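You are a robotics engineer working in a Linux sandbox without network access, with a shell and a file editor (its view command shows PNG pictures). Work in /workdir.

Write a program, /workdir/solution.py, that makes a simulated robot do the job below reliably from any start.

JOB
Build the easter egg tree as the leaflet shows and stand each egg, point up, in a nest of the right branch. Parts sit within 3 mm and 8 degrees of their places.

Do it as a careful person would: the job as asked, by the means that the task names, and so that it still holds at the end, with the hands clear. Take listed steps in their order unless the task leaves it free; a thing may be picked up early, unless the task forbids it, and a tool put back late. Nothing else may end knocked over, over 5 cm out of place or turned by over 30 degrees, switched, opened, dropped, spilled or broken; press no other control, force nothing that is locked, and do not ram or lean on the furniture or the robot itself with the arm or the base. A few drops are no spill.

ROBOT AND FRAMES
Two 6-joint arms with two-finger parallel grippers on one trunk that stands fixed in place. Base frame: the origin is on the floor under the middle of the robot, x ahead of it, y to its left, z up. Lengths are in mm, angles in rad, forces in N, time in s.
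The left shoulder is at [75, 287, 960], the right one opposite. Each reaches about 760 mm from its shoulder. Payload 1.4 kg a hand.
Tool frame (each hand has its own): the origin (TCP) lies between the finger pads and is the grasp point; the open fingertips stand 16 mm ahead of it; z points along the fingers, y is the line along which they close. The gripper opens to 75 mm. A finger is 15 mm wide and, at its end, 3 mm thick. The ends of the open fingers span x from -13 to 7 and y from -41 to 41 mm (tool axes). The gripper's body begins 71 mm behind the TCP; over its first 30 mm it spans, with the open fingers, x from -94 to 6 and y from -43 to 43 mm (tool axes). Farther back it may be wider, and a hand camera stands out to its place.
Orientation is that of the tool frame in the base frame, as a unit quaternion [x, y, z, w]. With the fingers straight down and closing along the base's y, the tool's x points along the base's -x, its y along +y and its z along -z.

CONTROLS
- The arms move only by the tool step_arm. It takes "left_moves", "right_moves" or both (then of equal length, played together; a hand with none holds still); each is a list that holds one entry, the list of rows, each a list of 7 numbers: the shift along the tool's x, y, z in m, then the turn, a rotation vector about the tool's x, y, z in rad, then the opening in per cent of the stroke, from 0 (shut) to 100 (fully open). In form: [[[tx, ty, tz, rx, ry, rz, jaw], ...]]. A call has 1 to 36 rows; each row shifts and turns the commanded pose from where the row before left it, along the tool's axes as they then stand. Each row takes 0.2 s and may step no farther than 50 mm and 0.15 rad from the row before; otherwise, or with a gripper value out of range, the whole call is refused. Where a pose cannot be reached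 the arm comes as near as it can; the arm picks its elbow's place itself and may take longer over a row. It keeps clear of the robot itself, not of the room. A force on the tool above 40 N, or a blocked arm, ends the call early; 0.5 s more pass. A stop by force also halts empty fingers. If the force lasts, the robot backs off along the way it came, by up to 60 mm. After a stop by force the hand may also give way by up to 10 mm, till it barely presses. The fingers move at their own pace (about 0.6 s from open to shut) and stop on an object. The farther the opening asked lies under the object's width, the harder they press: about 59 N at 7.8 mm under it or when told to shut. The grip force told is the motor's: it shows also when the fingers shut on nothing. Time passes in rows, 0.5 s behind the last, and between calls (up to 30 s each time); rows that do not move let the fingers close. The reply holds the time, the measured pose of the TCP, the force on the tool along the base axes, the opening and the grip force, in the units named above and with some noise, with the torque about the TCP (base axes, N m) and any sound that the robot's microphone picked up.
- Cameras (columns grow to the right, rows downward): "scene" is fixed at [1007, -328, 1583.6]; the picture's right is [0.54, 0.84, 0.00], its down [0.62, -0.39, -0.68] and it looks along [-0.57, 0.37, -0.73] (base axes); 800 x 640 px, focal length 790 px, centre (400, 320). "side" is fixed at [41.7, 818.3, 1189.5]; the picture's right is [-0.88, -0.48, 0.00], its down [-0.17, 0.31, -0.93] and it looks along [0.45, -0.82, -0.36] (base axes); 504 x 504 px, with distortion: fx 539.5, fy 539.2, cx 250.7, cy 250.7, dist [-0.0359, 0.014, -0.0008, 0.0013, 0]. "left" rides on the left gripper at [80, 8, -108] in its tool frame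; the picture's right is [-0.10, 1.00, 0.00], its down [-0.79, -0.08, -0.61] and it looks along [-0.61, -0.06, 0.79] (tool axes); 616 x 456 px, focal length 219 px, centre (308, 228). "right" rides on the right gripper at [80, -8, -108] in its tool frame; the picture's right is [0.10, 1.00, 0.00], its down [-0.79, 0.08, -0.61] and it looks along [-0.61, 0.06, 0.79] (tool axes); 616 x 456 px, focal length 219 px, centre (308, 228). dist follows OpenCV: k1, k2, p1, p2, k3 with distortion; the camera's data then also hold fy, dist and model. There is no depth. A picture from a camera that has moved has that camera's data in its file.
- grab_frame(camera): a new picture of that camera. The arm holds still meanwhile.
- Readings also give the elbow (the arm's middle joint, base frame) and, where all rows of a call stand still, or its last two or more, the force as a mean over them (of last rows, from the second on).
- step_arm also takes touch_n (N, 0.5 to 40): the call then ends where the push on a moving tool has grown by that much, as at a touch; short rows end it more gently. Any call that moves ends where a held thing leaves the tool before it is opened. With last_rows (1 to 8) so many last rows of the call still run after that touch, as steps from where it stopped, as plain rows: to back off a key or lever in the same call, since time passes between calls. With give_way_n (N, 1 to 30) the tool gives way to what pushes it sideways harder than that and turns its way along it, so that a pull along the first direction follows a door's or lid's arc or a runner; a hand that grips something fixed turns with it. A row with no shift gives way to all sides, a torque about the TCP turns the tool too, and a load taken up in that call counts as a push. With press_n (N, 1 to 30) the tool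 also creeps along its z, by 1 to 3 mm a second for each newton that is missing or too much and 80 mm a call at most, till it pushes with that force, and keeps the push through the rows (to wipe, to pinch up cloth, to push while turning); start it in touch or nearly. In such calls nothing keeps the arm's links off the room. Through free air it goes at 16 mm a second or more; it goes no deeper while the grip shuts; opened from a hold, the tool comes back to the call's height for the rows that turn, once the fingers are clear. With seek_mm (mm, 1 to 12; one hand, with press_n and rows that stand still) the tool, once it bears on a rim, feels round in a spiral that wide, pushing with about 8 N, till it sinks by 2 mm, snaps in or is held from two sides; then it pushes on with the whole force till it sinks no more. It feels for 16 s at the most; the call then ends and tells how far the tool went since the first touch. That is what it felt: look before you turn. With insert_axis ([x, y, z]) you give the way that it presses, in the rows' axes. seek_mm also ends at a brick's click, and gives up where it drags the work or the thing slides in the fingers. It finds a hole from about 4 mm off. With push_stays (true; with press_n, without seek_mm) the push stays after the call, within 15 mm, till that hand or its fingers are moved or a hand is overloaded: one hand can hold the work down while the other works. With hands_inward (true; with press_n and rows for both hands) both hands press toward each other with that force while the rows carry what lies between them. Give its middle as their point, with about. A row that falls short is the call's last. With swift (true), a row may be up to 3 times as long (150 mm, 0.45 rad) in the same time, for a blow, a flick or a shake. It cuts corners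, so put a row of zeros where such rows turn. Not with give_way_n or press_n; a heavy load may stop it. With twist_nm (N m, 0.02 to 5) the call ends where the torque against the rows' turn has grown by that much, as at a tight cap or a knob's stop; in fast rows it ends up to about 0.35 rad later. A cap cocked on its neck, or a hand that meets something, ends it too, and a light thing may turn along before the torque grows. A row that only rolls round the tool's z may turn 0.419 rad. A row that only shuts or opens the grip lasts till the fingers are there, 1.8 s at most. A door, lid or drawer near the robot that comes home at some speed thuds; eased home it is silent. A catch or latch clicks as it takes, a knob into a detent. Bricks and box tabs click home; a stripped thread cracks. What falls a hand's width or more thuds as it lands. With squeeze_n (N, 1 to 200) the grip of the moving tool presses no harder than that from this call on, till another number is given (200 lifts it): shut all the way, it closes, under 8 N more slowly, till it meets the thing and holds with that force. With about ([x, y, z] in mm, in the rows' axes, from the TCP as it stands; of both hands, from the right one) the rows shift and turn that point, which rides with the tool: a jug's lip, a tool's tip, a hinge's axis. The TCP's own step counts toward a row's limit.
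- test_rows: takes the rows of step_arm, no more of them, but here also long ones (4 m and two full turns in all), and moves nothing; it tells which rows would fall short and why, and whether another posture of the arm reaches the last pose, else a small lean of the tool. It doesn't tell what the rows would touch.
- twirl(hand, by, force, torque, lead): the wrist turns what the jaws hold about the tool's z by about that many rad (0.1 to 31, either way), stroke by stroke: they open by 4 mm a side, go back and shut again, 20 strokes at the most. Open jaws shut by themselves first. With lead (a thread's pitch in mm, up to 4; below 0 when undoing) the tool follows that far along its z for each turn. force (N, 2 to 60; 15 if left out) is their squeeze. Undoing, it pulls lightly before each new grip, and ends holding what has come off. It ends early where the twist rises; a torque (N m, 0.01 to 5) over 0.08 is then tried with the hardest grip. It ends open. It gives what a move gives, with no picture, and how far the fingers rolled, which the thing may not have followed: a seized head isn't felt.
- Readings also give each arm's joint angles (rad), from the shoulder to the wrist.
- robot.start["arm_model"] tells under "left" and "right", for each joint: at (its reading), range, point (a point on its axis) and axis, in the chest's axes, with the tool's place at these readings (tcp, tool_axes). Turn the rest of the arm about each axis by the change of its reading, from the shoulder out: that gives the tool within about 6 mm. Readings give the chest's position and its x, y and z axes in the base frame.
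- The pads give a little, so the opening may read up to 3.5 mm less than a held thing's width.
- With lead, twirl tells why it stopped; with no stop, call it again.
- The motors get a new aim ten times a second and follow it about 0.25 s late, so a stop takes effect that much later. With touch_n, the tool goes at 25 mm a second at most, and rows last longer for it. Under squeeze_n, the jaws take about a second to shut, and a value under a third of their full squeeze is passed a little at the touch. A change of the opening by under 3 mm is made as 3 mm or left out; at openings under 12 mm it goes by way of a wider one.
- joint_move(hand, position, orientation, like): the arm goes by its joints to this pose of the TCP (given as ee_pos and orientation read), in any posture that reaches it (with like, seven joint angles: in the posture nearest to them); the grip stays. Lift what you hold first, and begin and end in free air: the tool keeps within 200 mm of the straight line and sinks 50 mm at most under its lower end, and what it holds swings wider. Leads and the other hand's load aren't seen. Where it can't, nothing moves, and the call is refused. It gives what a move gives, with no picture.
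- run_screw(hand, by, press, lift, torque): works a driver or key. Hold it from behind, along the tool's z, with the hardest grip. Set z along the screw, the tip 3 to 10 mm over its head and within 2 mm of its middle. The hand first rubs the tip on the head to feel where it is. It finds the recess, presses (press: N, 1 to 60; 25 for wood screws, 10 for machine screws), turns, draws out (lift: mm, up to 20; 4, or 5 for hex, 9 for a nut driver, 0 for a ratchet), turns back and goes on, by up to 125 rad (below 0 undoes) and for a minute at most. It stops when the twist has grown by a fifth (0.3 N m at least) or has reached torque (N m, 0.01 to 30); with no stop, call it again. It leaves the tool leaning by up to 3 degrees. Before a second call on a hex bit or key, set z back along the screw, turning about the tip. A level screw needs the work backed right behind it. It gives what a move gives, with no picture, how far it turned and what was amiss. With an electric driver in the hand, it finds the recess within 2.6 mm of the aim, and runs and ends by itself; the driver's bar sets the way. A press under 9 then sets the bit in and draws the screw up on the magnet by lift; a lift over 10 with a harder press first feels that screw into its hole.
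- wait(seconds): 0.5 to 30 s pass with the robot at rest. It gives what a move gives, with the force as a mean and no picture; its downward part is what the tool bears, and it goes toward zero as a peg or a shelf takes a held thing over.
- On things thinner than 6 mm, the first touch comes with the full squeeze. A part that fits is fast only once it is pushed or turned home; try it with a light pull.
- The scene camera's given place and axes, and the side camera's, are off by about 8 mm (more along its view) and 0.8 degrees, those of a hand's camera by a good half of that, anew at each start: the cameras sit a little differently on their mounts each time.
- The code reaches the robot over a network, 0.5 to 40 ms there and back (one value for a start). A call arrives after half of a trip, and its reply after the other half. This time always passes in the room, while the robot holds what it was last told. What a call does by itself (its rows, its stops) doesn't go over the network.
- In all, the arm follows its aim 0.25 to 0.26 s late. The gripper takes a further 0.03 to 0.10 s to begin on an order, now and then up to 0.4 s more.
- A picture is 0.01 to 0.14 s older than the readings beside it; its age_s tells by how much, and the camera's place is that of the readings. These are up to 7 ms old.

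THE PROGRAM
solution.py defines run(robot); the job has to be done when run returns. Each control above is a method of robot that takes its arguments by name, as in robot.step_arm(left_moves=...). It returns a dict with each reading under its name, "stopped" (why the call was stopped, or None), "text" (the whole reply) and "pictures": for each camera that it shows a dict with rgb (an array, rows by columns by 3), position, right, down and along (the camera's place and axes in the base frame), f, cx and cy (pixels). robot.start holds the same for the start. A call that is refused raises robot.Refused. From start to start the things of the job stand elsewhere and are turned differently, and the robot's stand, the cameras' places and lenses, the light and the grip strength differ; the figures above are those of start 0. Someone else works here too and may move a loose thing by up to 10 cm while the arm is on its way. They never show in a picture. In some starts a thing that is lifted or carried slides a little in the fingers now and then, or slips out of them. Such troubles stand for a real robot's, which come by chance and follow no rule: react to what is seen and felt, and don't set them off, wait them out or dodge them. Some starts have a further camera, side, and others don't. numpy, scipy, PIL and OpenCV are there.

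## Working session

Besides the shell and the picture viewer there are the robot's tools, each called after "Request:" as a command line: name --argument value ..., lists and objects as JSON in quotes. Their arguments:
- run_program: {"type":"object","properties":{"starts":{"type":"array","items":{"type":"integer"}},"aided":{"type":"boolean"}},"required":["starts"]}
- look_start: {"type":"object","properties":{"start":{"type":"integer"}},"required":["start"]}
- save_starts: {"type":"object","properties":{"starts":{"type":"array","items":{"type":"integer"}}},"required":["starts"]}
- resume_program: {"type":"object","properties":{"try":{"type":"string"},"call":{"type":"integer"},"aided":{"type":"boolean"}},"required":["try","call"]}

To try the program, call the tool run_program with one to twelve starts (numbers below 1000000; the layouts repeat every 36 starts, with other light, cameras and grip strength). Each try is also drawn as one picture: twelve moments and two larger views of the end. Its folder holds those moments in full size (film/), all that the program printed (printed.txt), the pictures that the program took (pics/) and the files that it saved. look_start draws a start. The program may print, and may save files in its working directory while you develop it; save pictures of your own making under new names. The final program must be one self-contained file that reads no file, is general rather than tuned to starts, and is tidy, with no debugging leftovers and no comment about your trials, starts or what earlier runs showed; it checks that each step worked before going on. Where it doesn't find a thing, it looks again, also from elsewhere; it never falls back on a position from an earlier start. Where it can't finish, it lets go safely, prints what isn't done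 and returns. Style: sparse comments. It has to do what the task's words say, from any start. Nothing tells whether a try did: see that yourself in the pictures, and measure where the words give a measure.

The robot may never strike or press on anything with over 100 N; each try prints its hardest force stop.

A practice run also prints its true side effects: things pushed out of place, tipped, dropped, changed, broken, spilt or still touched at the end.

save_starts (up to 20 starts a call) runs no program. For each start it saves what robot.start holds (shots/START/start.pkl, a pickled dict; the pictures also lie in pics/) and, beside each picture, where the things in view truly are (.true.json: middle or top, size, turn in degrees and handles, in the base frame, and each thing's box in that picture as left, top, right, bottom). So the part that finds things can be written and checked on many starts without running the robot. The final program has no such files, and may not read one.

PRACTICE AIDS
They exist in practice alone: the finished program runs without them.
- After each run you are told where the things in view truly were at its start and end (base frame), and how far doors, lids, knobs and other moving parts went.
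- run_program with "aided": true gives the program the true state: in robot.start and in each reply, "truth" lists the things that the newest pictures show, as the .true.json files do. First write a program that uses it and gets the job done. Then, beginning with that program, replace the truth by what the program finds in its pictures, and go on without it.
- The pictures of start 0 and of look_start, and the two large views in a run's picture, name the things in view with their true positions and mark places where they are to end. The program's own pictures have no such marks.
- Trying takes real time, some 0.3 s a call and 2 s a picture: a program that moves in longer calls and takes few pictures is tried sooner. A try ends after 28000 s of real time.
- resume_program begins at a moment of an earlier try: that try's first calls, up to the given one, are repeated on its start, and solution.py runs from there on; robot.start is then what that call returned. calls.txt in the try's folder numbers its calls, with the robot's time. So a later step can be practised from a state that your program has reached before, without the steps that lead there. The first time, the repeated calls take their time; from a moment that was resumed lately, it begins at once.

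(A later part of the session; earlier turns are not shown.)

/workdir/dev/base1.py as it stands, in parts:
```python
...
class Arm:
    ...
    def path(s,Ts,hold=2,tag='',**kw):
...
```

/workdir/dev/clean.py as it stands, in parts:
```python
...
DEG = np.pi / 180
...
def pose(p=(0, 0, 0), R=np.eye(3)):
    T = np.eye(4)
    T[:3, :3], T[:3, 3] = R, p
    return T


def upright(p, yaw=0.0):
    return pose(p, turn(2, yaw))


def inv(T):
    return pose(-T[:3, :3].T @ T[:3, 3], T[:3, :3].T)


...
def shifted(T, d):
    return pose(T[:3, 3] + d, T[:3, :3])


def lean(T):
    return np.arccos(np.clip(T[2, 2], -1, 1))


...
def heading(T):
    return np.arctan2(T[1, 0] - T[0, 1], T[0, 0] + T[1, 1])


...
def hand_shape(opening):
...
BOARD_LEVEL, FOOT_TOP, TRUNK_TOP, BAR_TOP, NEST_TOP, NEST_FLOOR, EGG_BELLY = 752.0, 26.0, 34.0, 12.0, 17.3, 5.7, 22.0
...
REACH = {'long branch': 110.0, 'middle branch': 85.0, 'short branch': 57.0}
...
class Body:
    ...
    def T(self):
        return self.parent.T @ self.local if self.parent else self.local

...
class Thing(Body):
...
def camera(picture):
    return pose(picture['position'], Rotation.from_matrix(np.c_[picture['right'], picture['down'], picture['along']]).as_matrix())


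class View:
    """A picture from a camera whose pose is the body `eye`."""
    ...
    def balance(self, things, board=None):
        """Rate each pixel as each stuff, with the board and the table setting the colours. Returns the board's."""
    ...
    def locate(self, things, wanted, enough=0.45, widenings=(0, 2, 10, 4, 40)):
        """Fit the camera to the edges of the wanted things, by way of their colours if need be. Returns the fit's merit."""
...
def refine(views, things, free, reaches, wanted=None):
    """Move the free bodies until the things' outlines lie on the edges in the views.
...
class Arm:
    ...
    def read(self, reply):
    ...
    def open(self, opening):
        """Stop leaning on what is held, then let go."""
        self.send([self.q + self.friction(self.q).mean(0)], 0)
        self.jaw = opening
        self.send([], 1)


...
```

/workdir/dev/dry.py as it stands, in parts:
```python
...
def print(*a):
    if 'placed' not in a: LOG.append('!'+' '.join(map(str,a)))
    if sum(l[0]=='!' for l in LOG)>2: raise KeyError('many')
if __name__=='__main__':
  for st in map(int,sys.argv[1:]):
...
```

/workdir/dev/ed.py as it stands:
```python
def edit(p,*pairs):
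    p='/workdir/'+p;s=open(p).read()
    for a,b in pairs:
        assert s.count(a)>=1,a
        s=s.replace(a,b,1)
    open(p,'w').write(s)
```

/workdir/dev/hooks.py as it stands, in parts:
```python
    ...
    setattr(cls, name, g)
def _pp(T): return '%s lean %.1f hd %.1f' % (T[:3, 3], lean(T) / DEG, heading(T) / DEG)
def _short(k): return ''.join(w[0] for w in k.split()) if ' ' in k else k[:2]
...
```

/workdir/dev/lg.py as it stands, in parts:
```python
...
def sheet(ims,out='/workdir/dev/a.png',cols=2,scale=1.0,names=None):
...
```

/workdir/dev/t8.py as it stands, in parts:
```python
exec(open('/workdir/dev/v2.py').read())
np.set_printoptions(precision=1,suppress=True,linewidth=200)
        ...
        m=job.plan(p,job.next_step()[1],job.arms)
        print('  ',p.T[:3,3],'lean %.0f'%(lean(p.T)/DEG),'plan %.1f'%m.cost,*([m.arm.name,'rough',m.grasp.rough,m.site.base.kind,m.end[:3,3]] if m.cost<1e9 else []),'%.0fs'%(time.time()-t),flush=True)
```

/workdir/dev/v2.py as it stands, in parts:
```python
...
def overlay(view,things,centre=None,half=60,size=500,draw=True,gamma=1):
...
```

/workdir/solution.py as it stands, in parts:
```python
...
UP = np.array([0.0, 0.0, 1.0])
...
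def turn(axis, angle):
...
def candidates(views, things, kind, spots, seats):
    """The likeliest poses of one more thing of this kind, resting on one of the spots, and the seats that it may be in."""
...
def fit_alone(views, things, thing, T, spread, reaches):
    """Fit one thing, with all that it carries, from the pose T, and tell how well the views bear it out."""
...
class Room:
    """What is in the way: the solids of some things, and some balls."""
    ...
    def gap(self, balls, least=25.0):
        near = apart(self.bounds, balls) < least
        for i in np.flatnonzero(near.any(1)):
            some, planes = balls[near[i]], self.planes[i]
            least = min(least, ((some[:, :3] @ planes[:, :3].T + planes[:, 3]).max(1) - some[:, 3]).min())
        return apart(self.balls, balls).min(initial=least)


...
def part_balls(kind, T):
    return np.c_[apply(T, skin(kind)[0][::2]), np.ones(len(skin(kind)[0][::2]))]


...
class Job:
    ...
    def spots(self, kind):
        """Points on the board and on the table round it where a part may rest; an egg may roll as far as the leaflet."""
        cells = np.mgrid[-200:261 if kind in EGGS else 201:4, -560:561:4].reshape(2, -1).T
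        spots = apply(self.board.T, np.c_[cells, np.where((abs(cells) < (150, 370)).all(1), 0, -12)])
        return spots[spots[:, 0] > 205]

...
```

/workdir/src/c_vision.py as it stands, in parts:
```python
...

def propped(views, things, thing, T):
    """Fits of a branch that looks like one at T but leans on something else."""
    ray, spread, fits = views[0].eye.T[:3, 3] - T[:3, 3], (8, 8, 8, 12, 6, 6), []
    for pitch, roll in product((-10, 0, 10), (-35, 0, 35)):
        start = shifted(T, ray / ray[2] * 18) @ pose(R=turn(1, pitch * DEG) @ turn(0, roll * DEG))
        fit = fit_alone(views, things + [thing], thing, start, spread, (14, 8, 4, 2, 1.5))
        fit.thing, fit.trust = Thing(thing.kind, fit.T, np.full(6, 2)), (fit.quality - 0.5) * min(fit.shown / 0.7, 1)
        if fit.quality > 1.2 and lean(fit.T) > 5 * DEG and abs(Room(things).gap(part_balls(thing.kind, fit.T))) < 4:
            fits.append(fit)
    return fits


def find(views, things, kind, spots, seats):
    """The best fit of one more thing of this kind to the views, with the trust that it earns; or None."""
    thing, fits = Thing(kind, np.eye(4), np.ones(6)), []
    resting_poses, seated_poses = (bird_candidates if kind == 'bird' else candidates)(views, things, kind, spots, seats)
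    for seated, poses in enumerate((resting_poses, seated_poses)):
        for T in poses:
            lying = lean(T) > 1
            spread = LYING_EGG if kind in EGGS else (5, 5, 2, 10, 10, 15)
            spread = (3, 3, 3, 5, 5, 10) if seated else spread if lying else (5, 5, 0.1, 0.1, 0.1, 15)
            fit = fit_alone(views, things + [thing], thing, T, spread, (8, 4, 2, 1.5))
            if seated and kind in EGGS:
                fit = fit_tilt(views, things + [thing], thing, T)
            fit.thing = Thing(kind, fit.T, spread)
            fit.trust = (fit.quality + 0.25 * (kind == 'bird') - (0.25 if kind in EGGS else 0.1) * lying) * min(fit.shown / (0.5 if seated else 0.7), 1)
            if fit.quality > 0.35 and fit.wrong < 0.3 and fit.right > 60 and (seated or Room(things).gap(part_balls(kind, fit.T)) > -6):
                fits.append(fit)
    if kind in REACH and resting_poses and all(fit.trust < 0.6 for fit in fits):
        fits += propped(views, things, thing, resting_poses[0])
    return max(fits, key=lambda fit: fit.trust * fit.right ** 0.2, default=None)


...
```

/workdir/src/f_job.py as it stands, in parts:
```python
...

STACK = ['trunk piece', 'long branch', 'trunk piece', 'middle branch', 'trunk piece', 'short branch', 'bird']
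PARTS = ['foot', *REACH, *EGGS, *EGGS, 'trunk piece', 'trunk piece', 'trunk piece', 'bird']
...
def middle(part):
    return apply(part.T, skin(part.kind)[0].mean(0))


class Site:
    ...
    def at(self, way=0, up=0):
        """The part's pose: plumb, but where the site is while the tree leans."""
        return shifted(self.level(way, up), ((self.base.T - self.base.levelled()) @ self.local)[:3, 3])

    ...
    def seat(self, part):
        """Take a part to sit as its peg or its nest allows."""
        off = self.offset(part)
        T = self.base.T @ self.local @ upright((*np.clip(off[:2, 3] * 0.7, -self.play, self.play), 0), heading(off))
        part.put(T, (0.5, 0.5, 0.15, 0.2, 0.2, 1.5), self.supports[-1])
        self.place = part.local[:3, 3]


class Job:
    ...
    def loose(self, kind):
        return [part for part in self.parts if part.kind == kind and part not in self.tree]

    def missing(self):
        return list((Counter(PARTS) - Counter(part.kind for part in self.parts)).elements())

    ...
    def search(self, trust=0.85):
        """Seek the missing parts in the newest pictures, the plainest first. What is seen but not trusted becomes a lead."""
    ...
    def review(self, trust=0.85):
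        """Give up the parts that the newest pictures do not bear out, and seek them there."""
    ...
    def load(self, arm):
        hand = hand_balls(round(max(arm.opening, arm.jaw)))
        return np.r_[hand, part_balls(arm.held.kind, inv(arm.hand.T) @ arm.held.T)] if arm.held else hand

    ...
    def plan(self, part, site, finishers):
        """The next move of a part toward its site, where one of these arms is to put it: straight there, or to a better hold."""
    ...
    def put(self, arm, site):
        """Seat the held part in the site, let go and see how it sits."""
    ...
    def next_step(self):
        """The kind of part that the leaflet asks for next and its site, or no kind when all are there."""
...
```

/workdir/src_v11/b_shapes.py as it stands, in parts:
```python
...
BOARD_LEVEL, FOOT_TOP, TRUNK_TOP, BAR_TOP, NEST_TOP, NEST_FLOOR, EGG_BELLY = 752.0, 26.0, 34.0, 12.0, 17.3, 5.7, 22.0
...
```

```bash
cd /workdir && sed -n 40,100p runs/022_start338/calls.txt | tr '\n' ';' ; ls runs/022_start338/pics | grep png | sed -n 20,75p | tr '\n' ' '; cat dev/lg.py | head -30
```

```text
40 94.0 s step_arm;41 94.1 s grab_frame;42 94.1 s grab_frame;43 97.1 s step_arm;44 97.1 s grab_frame;45 97.2 s grab_frame;46 100.3 s step_arm;47 101.8 s step_arm;48 103.4 s step_arm;49 104.8 s step_arm;50 104.9 s grab_frame;51 104.9 s grab_frame;52 107.9 s step_arm;53 109.8 s step_arm;54 109.9 s grab_frame;55 109.9 s grab_frame;56 112.6 s step_arm;57 114.2 s step_arm;58 115.7 s step_arm;59 117.0 s step_arm;60 117.1 s grab_frame;61 117.1 s grab_frame;62 120.3 s step_arm;63 122.2 s step_arm;64 124.2 s step_arm;65 126.1 s step_arm;66 128.1 s step_arm;67 128.1 s grab_frame;68 128.2 s grab_frame;69 131.2 s step_arm;70 133.2 s step_arm;71 133.2 s grab_frame;72 133.3 s grab_frame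;73 136.5 s step_arm;74 136.5 s grab_frame;75 136.6 s grab_frame;76 139.5 s step_arm;77 141.4 s step_arm;78 141.4 s grab_frame;79 141.5 s grab_frame;80 144.3 s step_arm;81 146.3 s step_arm;82 146.3 s grab_frame;83 146.3 s grab_frame;84 149.4 s step_arm;85 149.4 s grab_frame;86 149.5 s grab_frame;87 152.5 s step_arm;88 154.2 s step_arm;89 155.7 s step_arm;90 155.8 s grab_frame;91 155.8 s grab_frame;92 157.9 s step_arm;93 157.9 s grab_frame;94 158.0 s grab_frame;95 160.1 s step_arm;96 160.1 s grab_frame;97 160.2 s grab_frame;98 161.8 s step_arm;99 162.7 s step_arm;100 164.7 s step_arm;044_right.png 045_left.png 051_right.png 052_left.png 055_right.png 056_left.png 062_right.png 063_left.png 067_right.png 068_left.png 074_right.png 075_left.png 082_right.png 083_left.png 087_right.png 088_left.png 090_right.png 091_left.png 095_right.png 096_left.png 099_right.png 100_left.png 103_right.png 104_left.png 108_right.png 109_left.png 112_right.png 113_left.png 115_right.png 116_left.png 120_right.png 121_left.png 125_left.png 127_left.png 129_left.png 132_left.png 134_left.png 137_left.png 146_left.png 147_scene.png 149_right.png 151_left.png 154_right.png 156_left.png 158_left.png 161_left.png 163_right.png 164_scene.png 166_left.png 168_left.png 171_left.png 173_right.png 175_left.png 178_left.png 180_left.png 182_right.png import pickle,glob
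def load(run):
    return pickle.load(open(glob.glob(f'/workdir/runs/{run}*/log.pkl')[0] if '/' not in run else run,'rb'))
def pics(L,tag=None):
    out=[]
    for r in L:
        for c,p in r.get('pictures',{}).items():
            if tag is None or r['tag'] in tag: out.append((r,c,p))
    return out
def sheet(ims,out='/workdir/dev/a.png',cols=2,scale=1.0,names=None):
    import cv2,numpy as np
    ims=[cv2.resize(a,None,fx=scale,fy=scale,interpolation=cv2.INTER_CUBIC if scale>1 else cv2.INTER_AREA) if scale!=1 else a.copy() for a in ims]
    w=max(a.shape[1] for a in ims);h=max(a.shape[0] for a in ims)
    M=np.zeros((h*((len(ims)+cols-1)//cols),w*cols,3),np.uint8)
    for i,a in enumerate(ims):
        a=np.ascontiguousarray(a)
        if names: cv2.putText(a,str(names[i]),(3,14),0,.5,(255,0,255),1)
        M[(i//cols)*h:(i//cols)*h+a.shape[0],(i%cols)*w:(i%cols)*w+a.shape[1]]=a
    cv2.imwrite(out,M[...,::-1])
```

```bash
cd /workdir && python3 - <<'E'
import sys,cv2,glob;sys.path.insert(0,'dev')
from lg import sheet
n=['134_left','137_left','146_left','151_left','156_left','158_left']
sheet([cv2.imread(f'runs/022_start338/pics/{x}.png')[...,::-1] for x in n],cols=2,names=n)
E
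sed -n 100,152p runs/022_start338/calls.txt | tr '\n' ';'
```

```text
100 164.7 s step_arm;101 164.7 s grab_frame;102 164.7 s grab_frame;103 166.7 s joint_move;104 169.6 s step_arm;105 169.6 s grab_frame;106 172.0 s step_arm;107 172.1 s grab_frame;108 174.5 s step_arm;109 174.5 s grab_frame;110 176.8 s step_arm;111 176.9 s grab_frame;112 179.2 s step_arm;113 179.2 s grab_frame;114 181.7 s step_arm;115 183.4 s step_arm;116 183.5 s grab_frame;117 185.8 s step_arm;118 186.6 s joint_move;119 190.5 s step_arm;120 191.2 s joint_move;121 192.2 s wait;122 197.8 s step_arm;123 197.8 s grab_frame;124 198.8 s grab_frame;125 204.5 s step_arm;126 204.6 s grab_frame;127 207.9 s step_arm;128 208.0 s grab_frame;129 212.3 s step_arm;130 212.3 s grab_frame;131 215.1 s step_arm;132 215.1 s grab_frame;133 220.2 s step_arm;134 220.2 s grab_frame;135 226.9 s step_arm;136 226.9 s grab_frame;137 232.7 s step_arm;138 232.8 s grab_frame;139 233.2 s grab_frame;140 238.3 s step_arm;141 238.3 s grab_frame;142 244.8 s step_arm;143 244.9 s grab_frame;144 250.1 s step_arm;145 250.2 s grab_frame;146 257.2 s step_arm;147 257.3 s grab_frame;148 261.5 s step_arm;149 261.6 s grab_frame;150 269.8 s step_arm;151 269.9 s grab_frame;152 277.8 s step_arm;
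```

View /workdir/dev/a.png

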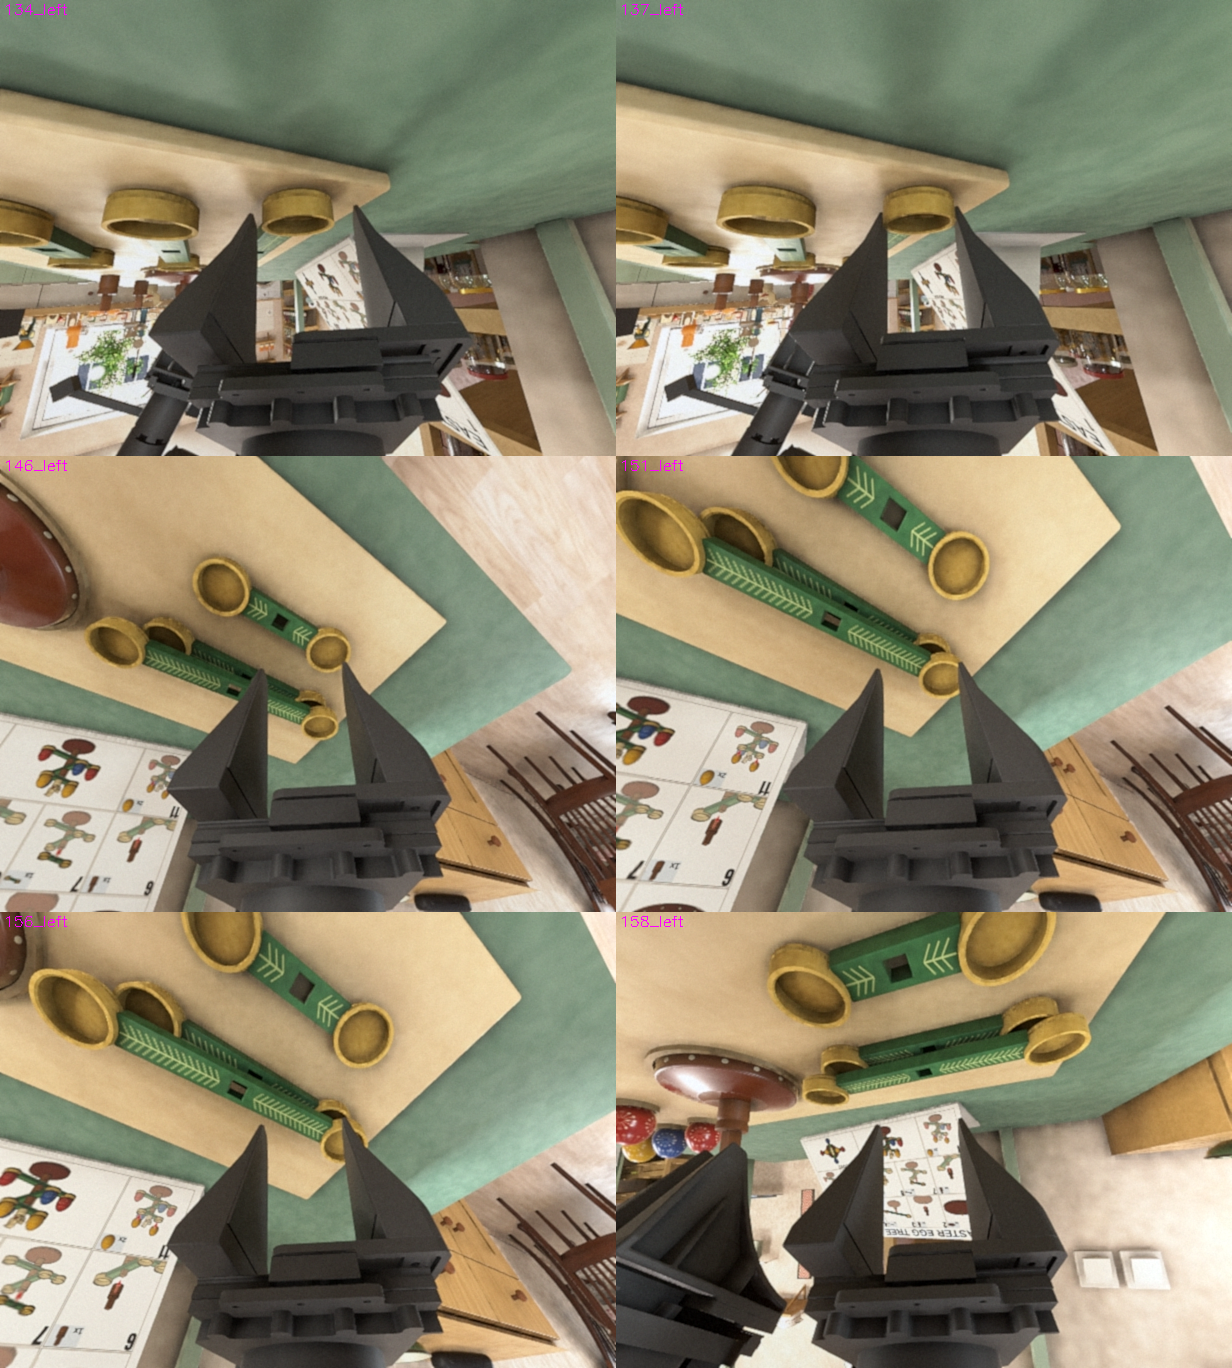

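```bash
cd /workdir && export OMP_NUM_THREADS=1 && cat > dev/t9.py <<'E'
exec(open('/workdir/dev/v2.py').read())
np.set_printoptions(precision=1,suppress=True,linewidth=200)
R='/workdir/runs/022_start338/pics/'
class Rb:
    class Refused(Exception): pass
    start=pickle.load(open('/workdir/shots/4/start.pkl','rb'))
def pic(n):
    p=json.load(open(R+n+'.json'));p['rgb']=cv2.imread(R+n+'.png')[...,::-1].copy();return p
def state(n,drop=()):
    job=Job(Rb());job.board.local=upright((520,-40,752))
    L=[('foot',540,-40,0),('trunk piece',417,-101,-25),('trunk piece',440,-227,0),('middle branch',540,185,90),('short branch',460,185,90),('bird',440,-360,0)]
    L+=[(k+' egg',x,y,0) for k,y in (('red',-215),('blue',-290),('yellow',-365)) for x in (540,620)]
    job.parts=[Thing(k,upright((x,y,752),a*DEG),(1,1,.1,.1,.1,1)) for k,x,y,a in L if k not in drop]
    f=job.parts[0];job.tree=[f,Thing('peg',f.T,(0.3,0.3,0.1,0.1,0.1,1.5),f)];job.parts.append(job.tree[1])
    k,site=job.next_step();t=Thing(k,site.at(),np.ones(6));job.parts.append(t);site.seat(t);job.tree.append(t);job.sites[t]=site
    p=pic(n);arm=job.arms['right' in n];arm.mate.eye.local=pose((0,900,2000));arm.forearm.local=pose((0,900,2000))
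    arm.eye.put(camera(p),(10,10,10,3,3,3));arm.hand.solids=hand_shape(50)
    v=View(p,arm.eye);v.raw=p['rgb'];tone=v.balance(job.things)
    m=v.locate(job.things,[job.board,job.apron]+job.parts);v.balance(job.things,tone)
    refine([v],job.things,[arm.hand],(16,10,5,2),[arm.hand])
    job.views=[v];job.seen=refine([v],job.things,[arm.eye]+job.parts,(7,4,2.5,1.5),job.parts)
    return job,m
if __name__=='__main__':
    ims=[]
    for n in sys.argv[2:]:
        job,m=state(n,('middle branch',)*int(sys.argv[1]));t=time.time()
        print(n,'merit %.2f'%m,[(p.kind,c,round(s,2)) for p,(c,s) in job.seen.items() if 'branch' in p.kind]);job.review(0.8)
        print('  ',job.missing(),[(l.kind,middle(l)) for l in job.leads],'%.0fs'%(time.time()-t))
        for p in job.parts:
            if p.kind in REACH: print('    ',p.kind,p.T[:3,3],'lean %.1f hd %.1f'%(lean(p.T)/DEG,heading(p.T)/DEG))
        ims.append(overlay(job.views[0],job.things,size=616))
    sheet(ims)
E
timeout 300 python3 dev/t9.py 0 146_left 151_left 156_left 158_left
```

```text
146_left merit 0.53 [('middle branch', np.int64(227), np.float64(0.67)), ('short branch', np.int64(246), np.float64(0.91))]
   ['long branch'] [('long branch', array([564.5, 179.1, 760. ]))] 1s
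     middle branch [540.4 184.8 752. ] lean 0.0 hd 89.8
     short branch [460.1 185.  752. ] lean 0.0 hd 90.0
151_left merit 0.50 [('middle branch', np.int64(312), np.float64(0.72)), ('short branch', np.int64(238), np.float64(0.92))]
   ['long branch'] [] 1s
     middle branch [540.1 185.  752. ] lean 0.0 hd 90.0
     short branch [460. 185. 752.] lean 0.0 hd 89.9
156_left merit 0.48 [('middle branch', np.int64(310), np.float64(0.73)), ('short branch', np.int64(220), np.float64(0.85))]
   ['long branch'] [] 1s
     middle branch [540.2 185.1 752. ] lean 0.0 hd 89.9
     short branch [460. 185. 752.] lean 0.0 hd 89.9
158_left merit 0.46 [('middle branch', np.int64(297), np.float64(0.62)), ('short branch', np.int64(273), np.float64(0.9))]
   ['long branch'] [('long branch', array([579.5, 170.4, 760. ]))] 2s
     middle branch [540.  185.2 752. ] lean 0.0 hd 89.7
     short branch [460. 185. 752.] lean 0.0 hd 90.1
```

```bash
cd /workdir && sed -n 362,508p src/f_job.py && sed -n 40,100p src/e_plan.py
```

```text
            if way or tries == 4:
                return bool(way)
        return False

    # Choosing holds

    def best_move(self, kind, start, site, arms, ways, picking, placing):
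        """The easiest hold that takes a part from the pose `start` to the site, in one of so many turns, and its pose there."""
        best, goals = SimpleNamespace(cost=np.inf), [site.at(way) for way in range(0, site.ways, site.ways // ways)]
        for arm, family in product(arms, grasps(kind, start, ways)):
            roughness = 0 if not family[0].rough else 3 if site.base.kind not in PEGS else REACH.get(kind, np.inf) / 7
            tools = [goal @ family[0].T for goal in goals]
            costs = [placing(arm, tool, family[0].width + SLACK, site.lift) for tool in tools]
            for (gape, extra), grasp in product(((18, 0), (10, 9)), family):
                cost, opening = min(costs) + extra + roughness, min(grasp.width + gape, STROKE)
                if cost < best.cost and (cost := cost + picking(arm, start @ grasp.T, opening, HOVER)) < best.cost:
                    best = SimpleNamespace(cost=cost, arm=arm, grasp=grasp, opening=opening, site=site,
                                           end=tools[np.argmin(costs)] @ inv(grasp.T))
        return best

    def nests(self, branches, eggs):
        """The nests of these branches that hold none of these eggs."""
        sites = [Site(branch, pose((side * REACH[branch.kind], 0, NEST_FLOOR)), NEST_TOP - NEST_FLOOR, 72, [branch])
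                 for branch in self.tree if branch.kind in branches for side in (-1, 1)]
        return [site for site in sites if not any(site.near(egg) for egg in eggs if egg.kind in EGGS)]

    def stands(self, part, lying, near):
        """Free places to put a part down and take a new hold, the nearest first."""
        rest, yaws = np.eye(4), (0, 90) if part.kind in REACH else range(0, 360, 45) if part.kind == 'bird' else (0,)
        if lying:
            rest, yaws = upright((0, 0, 0), -np.arctan2(part.T[1, 2], part.T[0, 2])) @ pose(R=part.T[:3, :3]), range(0, 360, 45)
            points = apply(rest, skin(part.kind)[0])
            rest = shifted(rest, -np.r_[points.mean(0)[:2], points[:, 2].min()])
        places = [(p, 0) for p in product((-120, -75, -30, 40, 105), range(-330, 331, 55), [0])
                  if np.linalg.norm(apply(self.board.T, p) - self.tree[0].T[:3, 3]) > 165 * (len(self.stack) > 1)]
        places += [(p, 8) for p in self.rings] * (part.kind in EGGS and not lying)
        room, found, berth = Room([thing for thing in self.parts if thing is not part]), [], 40 if part.kind == 'bird' else 14
        for (p, depth), yaw in product(sorted(places, key=lambda p: np.linalg.norm(apply(self.board.T, p[0]) - near) - 99 * p[1]), yaws):
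            local = upright(p, yaw * DEG) @ rest
            points = part_balls(part.kind, local)[:, :3]
            ringed = not depth and self.rings and cdist(self.rings, points).min() < 35
            if (abs(points[:, :2]) < (145, 365)).all() and not ringed and room.gap(part_balls(part.kind, self.board.T @ local), 50) > berth:
                ways = 1 if lying or part.kind == 'bird' else 2 if part.kind in REACH else 24
                found.append(Site(self.board, local, depth, ways, []))
        return found

    def rater(self, part, supports):
        balls = [arm.balls(arm.q, self.load(arm)) + (0, 0, 0, 15) for arm in self.arms if arm is self.steadier]
        return Rater(self.obstacles(part), [self.board, self.table, *supports], np.reshape(balls, (-1, 4)))

    def plan(self, part, site, finishers):
        """The next move of a part toward its site, where one of these arms is to put it: straight there, or to a better hold."""
        @cache
        def rater(*supports):
            return self.rater(part, supports)

        def move(start, supports, goal):
            for ways in sorted({min(goal.ways, 24), goal.ways}):
                best = self.best_move(part.kind, start, goal, finishers if goal is site else self.free_arms, ways,
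                                      rater(*supports), rater(*goal.supports))
                if best.cost < 6:
                    break
            return best

        def via(best, stands, enough, onward):
            for i, stand in enumerate(stands):
                if best.cost < enough + 12 * i / len(stands):
                    break
                first = move(part.T, under, stand)
                if first.cost + 3 < best.cost and not (stand.near(part) and np.trace(stand.offset(part)) > 3.8):
                    first.cost += 3 + onward(first.end, stand.supports)
                    best = min(best, first, key=lambda option: option.cost)
            return best

        under, halfway, lying = part.chain()[1:3], (part.T[:3, 3] + site.base.T[:3, 3]) / 2, lean(part.T) > 0.8
        stands = self.stands(part, False, halfway)
        best = via(move(part.T, under, site), stands, 7, lambda T, on: min(move(T, on, site).cost, 12 if lying else np.inf))
        if lying and best.cost > 24:
            best = via(best, self.stands(part, True, halfway), 24, lambda T, on: 15 + min(move(T, on, goal).cost for goal in stands[:40:5]))
        return best

    # Handling

    def helpers(self, arm, tool, target):
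        """The other arm, if its camera can look across this one's at the target while this one goes to the pose `tool`."""
        other, across = arm.mate, unit((target - arm.eye.T[:3, 3]) * (1, 1, 0))
        there = arm.balls(arm.joints(tool, 0, np.inf), self.load(arm))
        return [other] * (other is self.steadier or self.watch(other, target, lambda ray: np.linalg.norm(np.cross(ray, across)), there))

    def confirm(self, arms, part, least, first):
        """Look at a part that is about to be taken: someone may have moved it."""
        share = self.look(arms)[part]
        hidden = self.views and self.seen[part][0] < 15
        if self.views and not hidden and part.kind in EGGS and (first or share < 0.7):
            share = self.check_egg(part)
        elif self.views and not hidden and part.kind in REACH and share < least + 0.1:
            self.seen[part] = self.seen[part][0], (share := fit_widely(self.views, self.things, part, np.eye(3), (2, 2, 4, 3, 3, 3)).share)
        if not part.parent and not hidden and (share < least or share < least + 0.15 and likeness(self.views, self.things, part).wrong > 0.25):
            self.forget(part)
        self.review()
        if part not in self.parts:
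            raise Mishap(f'the {part.kind} is not where it was')

    def pick(self, part, move, site, least):
        arm, grasp, start = move.arm, move.grasp, part.T
        planned, lying, arm.jaw = start @ grasp.T, lean(start) > 0.8, move.opening
        self.travel(arm, shifted(planned, UP * HOVER))
        eye = (planned @ arm.mount)[:3, 3]
        blind = eye[2] < planned[2, 3] - 10 or blocked(Room(self.obstacles(part)), planned, eye)
        arms = [arm] + (self.helpers(arm, planned, middle(part)) if blind else [])
        part.loosen((3, 3, 0, 0, 0, 0 if part.kind in EGGS and not lying else 5))
        for attempt in range(5):
            self.confirm(arms, part, least - 0.1 * bool(attempt), not attempt)
            if part.kind == 'trunk piece' and not attempt:
                fit_spin(self.views, self.things, part)
            if site.holds(part):
                raise Mishap(f'the {part.kind} is in its place after all')
            grasp = min((other for family in grasps(part.kind, part.T, move.site.ways) for other in family),
                        key=lambda other: np.linalg.norm((part.T @ other.T - planned)[:3] * (1, 1, 1, 0.005)))
            goal = part.T @ grasp.T
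            change, off = twist(inv(planned) @ goal), (goal - arm.hand.T)[:3, 3]
            if np.linalg.norm(change[3:]) > 30 * DEG or not np.isfinite(self.easiest_way(arm, part, move.site, grasp.T, grasp.width)[0]):
                raise Mishap(f'the {part.kind} is turned otherwise than it seemed')
            if abs(off @ arm.hand.T[:3, 1]) < 2 and abs(off[2]) < 1.8 and np.linalg.norm(off) < 3:
                break
            if attempt:
                arm.hit(goal, UP * 8)
                continue
            if np.linalg.norm(off[:2]) > 6:
                arm.line(shifted(goal, -UP * off[2]))
            arm.line(goal)
        self.grip(arms, part, grasp)
        arm.rise(HOVER)

    def grip(self, arms, part, grasp):
        arm, opening = arms[0], arms[0].jaw
        arm.shut(20 if part.kind in EGGS else 40)
        if not -4.5 < arm.opening - grasp.width < 3:
            arm.open(opening)
            self.forget(part)
            raise Mishap(f'no hold on the {part.kind}')
        if part.kind in EGGS and lean(part.T) < 0.8 and not part.parent and self.ringed(part):
            self.rings = [ring for ring in self.rings if np.linalg.norm(ring - self.footing(part)) > 20] + [self.footing(part)]
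        # The pads bring the part to the middle between them.
        tool, point = arm.hand.T, apply(part.T, grasp.point)
        part.put(shifted(part.T, -tool[:3, 1] * apply(inv(tool), point)[1]), (1, 1, 0.4, 1.5, 1.5, 3 * (part.kind not in EGGS) + 0.1))
        arm.held = part
def part_balls(kind, T):
    return np.c_[apply(T, skin(kind)[0][::2]), np.ones(len(skin(kind)[0][::2]))]


def grasps(kind, T, ways):
    """Ways to hold a part that rests at T, in families that come to the same where it may be set down in `ways` turns.

    A hold gives the tool's pose in the part's axes and the point and width between the pads; a rough one is less sure.
    """
    lying, families = lean(T) > 0.8, {}
    swings, tilts = np.arange(0, 360, 360 / max(ways, 24)), range(-90, 36, 10 if ways < 30 else 5)
    if lying:
        swings = np.arctan2(T[2, 1], T[2, 0]) / DEG + np.array([0, 180, -15, 15, 165, 195])
        tilts = [sign * tilt for sign in (-1, 1) for tilt in (35, 42, 48, 55, 62, 75, 90, 105, 120)]

    def hold(point, clear, width, swings=swings, tilts=tilts, rough=False, axes=np.eye(3)):
        """The point between the pads, the height that the fingertips stay above, the width and how the hand may be turned."""
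        return point, clear, width, swings, tilts, rough, axes

    if kind in REACH:
        holds = [hold((0, 0, 7), 2.5, 24.6, (0, 180), range(-60, 31, 5))]
        holds += [hold((x, 0, 9), 2.5, 45.8, (0, 30, 150, 180, 210, 330), (-20, -35, -45, -55), True) for x in (-REACH[kind], REACH[kind])]
    elif kind == 'bird':
        holds = [hold((0, 0, 50.5), 0, 58, (90, 270), rough=True) if lying else hold((0, 0, 37), 27, 14.8, (0, 180))]
    else:
        holds = [hold((0, 0, 24.5), 14.5, 42) if kind in EGGS else hold((0, 0, 21 if lying else 24), 6, 27)]
        along, length = T[:3, :3].T @ turn(2, np.arctan2(T[1, 2], T[0, 2])), 54 if kind in EGGS else 62
        holds += [hold((0, 0, length / 2), 0, length, (90, 270), (30, 15, 0, -20, -40), True, along)] * int(lying)
    bottom = apply(T, np.concatenate([solid.points for solid in SHAPES[kind]]))[:, 2].min()
    for point, clear, width, swings, tilts, rough, axes in holds:
        for swing, tilt in product(swings, tilts):
            R, depth = axes @ downward(swing * DEG, tilt * DEG), 3
            for M, spare in ((T[:3, :3] @ R, apply(T, point)[2] - bottom - 2.5), (R, point[2] - clear)):
                if M[2, 2] < -0.45:
                    depth = max(depth, ((-FINGER @ M[2, ::2]).max() + abs(M[2, 1]) * (width / 2 + 12) - spare) / -M[2, 2])
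            grasp = SimpleNamespace(T=pose(point - R[:, 2] * min(depth, 14), R), point=point, width=width, rough=rough)
            turns = (swing + 0.01) * ways // 360
            families.setdefault(rounded(upright((0, 0, 0), -turns * 2 * np.pi / ways) @ grasp.T), []).append(grasp)
    return list(families.values())


def rounded(T):
    return (np.rint(T[:3] * [50, 50, 50, 2] + 0.01) + 0.0).tobytes()


def blocked(room, T, eye):
    """Whether something stands between the eye and the fingers at T."""
    return room.gap(np.c_[np.linspace(eye, T[:3, 3], 9)[1:-2], np.full(6, 4)], 0) < 0


def strain(q):
    """A cost for postures near the ends of the joints' ranges, and for a stretched arm."""
    if q is None:
        return np.inf
    left = np.minimum(q - LOWEST, HIGHEST - q)
    return ((60 * np.maximum(0.2 - left, 0) ** 2 + 250 * np.maximum(-left, 0)).sum()
            + 40 * max(load(q)[1] - 1.45, 0) ** 2 + 120 * max(0.7 - q[2], 0) ** 2 + 4 * max(1.1 - q[2], 0) ** 2)


class Rater:
    """Rates the tool's poses at a place and straight above it, by the arm's posture and the room round the hand."""
```

```bash
cd /workdir && export OMP_NUM_THREADS=1 && cp -r src src_v12 && cp solution.py dev/final_022.py && grep -n "def resting" -A22 src/b_shapes.py && cat > dev/t10.py <<'E'
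import sys
exec(open('/workdir/dev/t9.py').read().split("if __name__")[0])
for n in sys.argv[1:]:
    job,m=state(n);kind='long branch';thing=Thing(kind,np.eye(4),np.ones(6))
    low=candidates(job.views,job.things,kind,job.spots(kind),[])[0]
    high=candidates(job.views,job.things,kind,job.spots(kind)+UP*NEST_TOP,[])[0]
    print(n,'low',[(T[:3,3],round(heading(T)/DEG)) for T in low[:2]],'high',[(T[:3,3],round(heading(T)/DEG)) for T in high[:2]])
    for T in high[:2]:
      for pitch,roll in ((0,0),(10,0),(0,35)):
        fit=fit_alone(job.views,job.things+[thing],thing,T@pose(R=turn(1,pitch*DEG)@turn(0,roll*DEG)),(8,8,8,12,6,6),(14,8,4,2,1.5))
        print('   ',fit.T[:3,3],'lean %.1f hd %.1f q %.2f shown %.2f wrong %.2f gap %.1f'%(lean(fit.T)/DEG,heading(fit.T)/DEG,fit.quality,fit.shown,fit.wrong,Room(job.things).gap(part_balls(kind,fit.T))))
E
timeout 300 python3 dev/t10.py 146_left 151_left 156_left 158_left 154_right 149_right
```

```text
Traceback (most recent call last):
  File "/workdir/dev/t10.py", line 1, in <module>
    exec(open('/workdir/dev/v1.py').read());exec(open('cal.py').read())
                                                 ~~~~^^^^^^^^^^
FileNotFoundError: [Errno 2] No such file or directory: 'cal.py'
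```

```bash
cd /workdir && export OMP_NUM_THREADS=1; ls dev/final_022.py src_v12 | head -3; grep -n "def resting" -A22 src/*.py | cut -d- -f3-; cat > dev/u1.py <<'E'
import sys
exec(open('/workdir/dev/t9.py').read().split("if __name__")[0])
for n in sys.argv[1:]:
    job,m=state(n);kind='long branch';thing=Thing(kind,np.eye(4),np.ones(6))
    low=candidates(job.views,job.things,kind,job.spots(kind),[])[0]
    high=candidates(job.views,job.things,kind,job.spots(kind)+UP*NEST_TOP,[])[0]
    print(n,'low',[(T[:3,3],round(heading(T)/DEG)) for T in low[:2]],'high',[(T[:3,3],round(heading(T)/DEG)) for T in high[:2]])
    for T in high[:2]:
      for pitch,roll in ((0,0),(10,0),(0,35)):
        fit=fit_alone(job.views,job.things+[thing],thing,T@pose(R=turn(1,pitch*DEG)@turn(0,roll*DEG)),(8,8,8,12,6,6),(14,8,4,2,1.5))
        print('   ',fit.T[:3,3],'lean %.1f hd %.1f q %.2f shown %.2f wrong %.2f gap %.1f'%(lean(fit.T)/DEG,heading(fit.T)/DEG,fit.quality,fit.shown,fit.wrong,Room(job.things).gap(part_balls(kind,fit.T))))
E
timeout 300 python3 dev/u1.py 146_left 151_left 156_left 158_left 154_right 149_right
```

```text
dev/final_022.py

src_v12:
src/c_vision.py:238:def resting(kind):
    """The ways a thing can rest on a level surface, as poses about a point of that surface."""
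    def spun(T, step, end=360):
        return [upright((0, 0, 0), yaw) @ T for yaw in np.arange(0, end, step) * DEG]

    if kind in REACH:
        return spun(np.eye(4), 4, 180)
    if kind == 'bird':
        sides = [pose((0, 32 * s, 13.5), turn(0, 99 * s * DEG)) for s in (-1, 1)]
        return spun(np.eye(4), 8) + spun(sides[0], 8) + spun(sides[1], 8)
    lying = pose((-24, 0, 13.5), turn(1, np.pi / 2)) if kind == 'trunk piece' else pose((-21.3, 0, 27), turn(1, 104 * DEG))
    return [np.eye(4)] + ([] if kind == 'foot' else spun(lying, 15))


@cache
def skin(kind):
    """Points spread over a thing's surface, with their normals, the area each stands for and their stuff."""
    rng, parts = np.random.default_rng(0), []
    solids = [solid for solid in SHAPES[kind] if solid.span != UNSEEN]
    for solid in solids:
        t = solid.triangles
        area = np.linalg.norm(np.cross(t[:, 1] - t[:, 0], t[:, 2] - t[:, 0]), axis=1) / 2
        k = rng.choice(len(t), 400, p=area / area.sum())
146_left low [(array([564., 192., 752.]), 92), (array([560., 176., 752.]), 96)] high [(array([544. , 172. , 769.3]), 92), (array([552. , 184. , 769.3]), 92)]
    [547.6 177.7 768.9] lean 0.4 hd 93.2 q 1.29 shown 0.74 wrong 0.00 gap -0.3
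    [547.6 177.7 768.8] lean 0.5 hd 93.2 q 1.27 shown 0.74 wrong 0.00 gap -0.3
    [545.9 177.6 770.8] lean 15.9 hd 92.9 q 0.80 shown 0.71 wrong 0.06 gap -3.9
    [547.6 177.8 768.8] lean 0.4 hd 93.2 q 1.28 shown 0.74 wrong 0.00 gap -0.4
    [547.6 177.8 768.9] lean 0.4 hd 93.2 q 1.30 shown 0.74 wrong 0.00 gap -0.3
    [547.3 180.5 772.4] lean 29.8 hd 93.4 q 0.79 shown 0.57 wrong 0.14 gap -4.6
151_left low [(array([560., 184., 752.]), 92), (array([560., 168., 752.]), 92)] high [(array([548. , 172. , 769.3]), 92), (array([548. , 188. , 769.3]), 92)]
    [547.7 177.8 768.9] lean 0.4 hd 93.0 q 1.33 shown 0.87 wrong 0.00 gap -0.4
    [547.7 177.8 768.8] lean 0.4 hd 93.0 q 1.34 shown 0.87 wrong 0.00 gap -0.5
    [545.6 175.5 773.9] lean 32.5 hd 92.6 q 0.96 shown 0.90 wrong 0.09 gap -4.8
    [547.7 177.8 768.9] lean 0.4 hd 93.1 q 1.34 shown 0.87 wrong 0.00 gap -0.3
    [547.7 177.8 768.9] lean 0.4 hd 93.0 q 1.34 shown 0.87 wrong 0.00 gap -0.4
    [548.5 185.5 768.3] lean 32.3 hd 88.6 q 0.85 shown 0.95 wrong 0.14 gap -7.8
156_left low [(array([560., 172., 752.]), 92), (array([560., 192., 752.]), 92)] high [(array([548. , 184. , 769.3]), 92), (array([548. , 168. , 769.3]), 92)]
    [547.6 178.2 769.2] lean 0.3 hd 92.9 q 1.38 shown 0.61 wrong 0.00 gap -1.0
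    [547.6 178.2 769.2] lean 0.3 hd 92.9 q 1.38 shown 0.61 wrong 0.00 gap -1.0
    [546.2 184.  772.4] lean 32.6 hd 91.2 q 0.90 shown 0.56 wrong 0.13 gap -7.1
    [547.6 178.2 769.2] lean 0.2 hd 92.9 q 1.37 shown 0.61 wrong 0.00 gap -0.9
    [546.4 176.2 771.3] lean 0.4 hd 93.2 q 0.99 shown 0.60 wrong 0.06 gap 1.5
    [545.2 171.8 773.6] lean 26.1 hd 95.5 q 0.66 shown 0.60 wrong 0.12 gap 1.6
158_left low [(array([572., 188., 752.]), 88), (array([576., 172., 752.]), 96)] high [(array([548. , 180. , 769.3]), 92), (array([536. , 172. , 769.3]), 92)]
    [547.6 178.3 768.6] lean 0.5 hd 92.7 q 1.23 shown 0.99 wrong 0.00 gap -1.3
    [547.6 178.2 768.6] lean 0.5 hd 92.7 q 1.23 shown 0.99 wrong 0.00 gap -1.3
    [547.6 181.2 772.6] lean 32.2 hd 91.3 q 0.83 shown 0.92 wrong 0.20 gap -4.9
    [547.5 178.2 768.7] lean 0.5 hd 92.7 q 1.24 shown 0.99 wrong 0.00 gap -1.2
    [534.1 168.9 770.4] lean 5.6 hd 96.9 q 0.10 shown 0.97 wrong 0.41 gap -8.0
    [533.  176.2 770.5] lean 40.2 hd 91.4 q 0.66 shown 0.93 wrong 0.00 gap -8.4
154_right low [(array([576., 184., 752.]), 96), (array([576., 200., 752.]), 96)] high [(array([548. , 168. , 769.3]), 92), (array([540. , 180. , 769.3]), 88)]
    [547.9 178.  768.7] lean 0.4 hd 93.1 q 1.36 shown 0.95 wrong 0.00 gap -0.9
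    [552.8 178.5 766. ] lean 1.3 hd 91.1 q 0.61 shown 0.94 wrong 0.56 gap -5.7
    [553.6 173.2 770.1] lean 30.1 hd 89.1 q 1.04 shown 0.81 wrong 0.00 gap -4.4
    [547.9 178.  768.8] lean 0.4 hd 93.0 q 1.35 shown 0.95 wrong 0.00 gap -0.9
    [543.1 180.7 771.1] lean 2.0 hd 89.7 q 0.77 shown 0.94 wrong 0.28 gap -1.8
    [537.5 176.1 769.2] lean 34.4 hd 87.9 q 0.57 shown 0.80 wrong 0.12 gap -8.0
149_right low [(array([576., 224., 752.]), 92), (array([580., 248., 752.]), 88)] high [(array([540. , 180. , 769.3]), 92), (array([548. , 160. , 769.3]), 88)]
    [545.5 178.9 770.7] lean 2.0 hd 94.1 q 1.10 shown 0.02 wrong 0.00 gap 0.9
    [541.6 181.1 769.4] lean 6.4 hd 90.3 q 0.30 shown 0.02 wrong 0.43 gap -9.0
    [545.8 178.5 773.1] lean 37.6 hd 91.5 q 0.79 shown 0.02 wrong 0.00 gap -6.3
    [547.3 164.4 770.1] lean 1.6 hd 89.8 q 0.97 shown 0.02 wrong 0.00 gap -2.3
    [546.  160.2 769.2] lean 5.7 hd 88.6 q 0.83 shown 0.02 wrong 0.00 gap -8.4
    [550.8 159.6 770.4] lean 38.6 hd 86.9 q 0.27 shown 0.02 wrong 0.51 gap -3.8
```

```bash
cd /workdir && export OMP_NUM_THREADS=1; python3 - <<'E'
import sys; sys.path.insert(0,'dev')
from ed import edit
edit('src/c_vision.py',
('''def propped(views, things, thing, T):
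    """Fits of a branch that looks like one at T but leans on something else."""
    ray, spread, fits = views[0].eye.T[:3, 3] - T[:3, 3], (8, 8, 8, 12, 6, 6), []
    for pitch, roll in product((-10, 0, 10), (-35, 0, 35)):
        start = shifted(T, ray / ray[2] * 18) @ pose(R=turn(1, pitch * DEG) @ turn(0, roll * DEG))
        fit = fit_alone(views, things + [thing], thing, start, spread, (14, 8, 4, 2, 1.5))
        fit.thing, fit.trust = Thing(thing.kind, fit.T, np.full(6, 2)), (fit.quality - 0.5) * min(fit.shown / 0.7, 1)
        if fit.quality > 1.2 and lean(fit.T) > 5 * DEG and abs(Room(things).gap(part_balls(thing.kind, fit.T))) < 4:
''','''def propped(views, things, thing, spots):
    """Fits of a branch that lies or leans on something else."""
    starts, fits = candidates(views, things, thing.kind, spots + UP * NEST_TOP, [])[0][:1], []
    for T, pitch, roll in product(starts, (-10, 0, 10), (-35, 0, 35)):
        start = T @ pose(R=turn(1, pitch * DEG) @ turn(0, roll * DEG))
        fit = fit_alone(views, things + [thing], thing, start, (8, 8, 8, 12, 6, 6), (14, 8, 4, 2, 1.5))
        fit.thing, fit.trust = Thing(thing.kind, fit.T, np.full(6, 2)), (fit.quality - 0.5) * min(fit.shown / 0.7, 1)
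        raised = lean(fit.T) > 5 * DEG or fit.T[2, 3] > BOARD_LEVEL + 8
        if fit.quality > 1.2 and raised and abs(Room(things).gap(part_balls(thing.kind, fit.T))) < 4:
'''),
("fits += propped(views, things, thing, resting_poses[0])","fits += propped(views, things, thing, spots)"))
E
cat >> dev/t9.py <<'E'
        
E
cat > dev/u2.py <<'E'
import sys
exec(open('/workdir/dev/t9.py').read().split("if __name__")[0])
job,m=state(sys.argv[1]);job.search(0.8);p=job.loose('long branch')[0];t=time.time()
for a in job.arms: a.hand.put(a.eye.T@inv(a.mount),np.ones(6),a.eye)
for i in range(2):
    m=job.plan(p,job.next_step()[1],job.arms)
    print(p.T[:3,3],'plan %.1f'%m.cost,*([m.arm.name,'rough',m.grasp.rough,m.grasp.point,m.site.base.kind,m.end[:3,3]] if m.cost<1e9 else []),'%.0fs'%(time.time()-t),flush=True)
    if m.site.base.kind!='board':break
    p.put(m.end,np.ones(6))
E
ls runs/020_start313/snaps.pkl; grep -n "FORGET long" -A14 runs/020_start313/log.txt | grep look# | cut -c1-50 | head -5
(timeout 400 python3 dev/t9.py 0 146_left 151_left 156_left 158_left 154_right; timeout 200 python3 dev/u2.py 151_left) > /tmp/o1.txt 2>&1 &
timeout 400 python3 dev/t9.py 1 146_left 151_left 156_left 158_left 154_right > /tmp/o2.txt 2>&1; wait; cat /tmp/o1.txt; echo BOTH UNKNOWN; cat /tmp/o2.txt
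```

```text
runs/020_start313/snaps.pkl
213-[143 286s] look#48 l 2.1mm 0.2deg m0.49  0.4s
216-[145 294s] look#49 l 3.7mm 0.6deg m0.51  0.4s
222-[148 302s] look#50 r 2.4mm 0.7deg m0.52  0.4s
146_left merit 0.53 [('middle branch', np.int64(227), np.float64(0.67)), ('short branch', np.int64(246), np.float64(0.91))]
   ['long branch'] [('long branch', array([548.4, 176.8, 776.8]))] 2s
     middle branch [540.4 184.8 752. ] lean 0.0 hd 89.8
     short branch [460.1 185.  752. ] lean 0.0 hd 90.0
151_left merit 0.50 [('middle branch', np.int64(312), np.float64(0.72)), ('short branch', np.int64(238), np.float64(0.92))]
   [] [] 2s
     middle branch [540.1 185.  752. ] lean 0.0 hd 90.0
     short branch [460. 185. 752.] lean 0.0 hd 89.9
     long branch [547.7 177.7 768.9] lean 0.4 hd 93.1
156_left merit 0.48 [('middle branch', np.int64(310), np.float64(0.73)), ('short branch', np.int64(220), np.float64(0.85))]
   ['long branch'] [('long branch', array([548.4, 177.5, 777.2]))] 2s
     middle branch [540.2 185.1 752. ] lean 0.0 hd 89.9
     short branch [460. 185. 752.] lean 0.0 hd 89.9
158_left merit 0.46 [('middle branch', np.int64(297), np.float64(0.62)), ('short branch', np.int64(273), np.float64(0.9))]
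   ['long branch'] [('long branch', array([548.4, 177.5, 776.6]))] 2s
     middle branch [540.  185.2 752. ] lean 0.0 hd 89.7
     short branch [460. 185. 752.] lean 0.0 hd 90.1
154_right merit 0.61 [('middle branch', np.int64(241), np.float64(0.66)), ('short branch', np.int64(216), np.float64(0.9))]
   ['long branch'] [('long branch', array([579.7, 196.4, 760. ]))] 1s
     middle branch [539.9 184.9 752. ] lean 0.0 hd 90.1
     short branch [460.  184.9 752. ] lean 0.0 hd 90.0
[547.7 177.7 768.9] plan 6.7 left rough False (0, 0, 7) trunk piece [540. -40. 812.] 0s
BOTH UNKNOWN
146_left merit 0.57 [('short branch', np.int64(245), np.float64(0.94))]
   ['long branch', 'middle branch'] [('long branch', array([555.2, 169.3, 760. ]))] 5s
     short branch [460.3 184.8 752. ] lean 0.0 hd 90.2
151_left merit 0.53 [('short branch', np.int64(238), np.float64(0.92))]
   ['long branch', 'middle branch'] [('long branch', array([553.5, 168.7, 760. ]))] 5s
     short branch [460. 185. 752.] lean 0.0 hd 89.9
156_left merit 0.53 [('short branch', np.int64(220), np.float64(0.85))]
   ['long branch', 'middle branch'] [] 5s
     short branch [460.1 185.  752. ] lean 0.0 hd 89.9
158_left merit 0.48 [('short branch', np.int64(275), np.float64(0.88))]
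   ['long branch', 'middle branch'] [] 5s
     short branch [460. 185. 752.] lean 0.0 hd 90.1
154_right merit 0.62 [('short branch', np.int64(215), np.float64(0.92))]
   ['long branch', 'middle branch'] [('long branch', array([569.9, 189.8, 760. ]))] 5s
     short branch [460. 185. 752.] lean 0.0 hd 90.1
```

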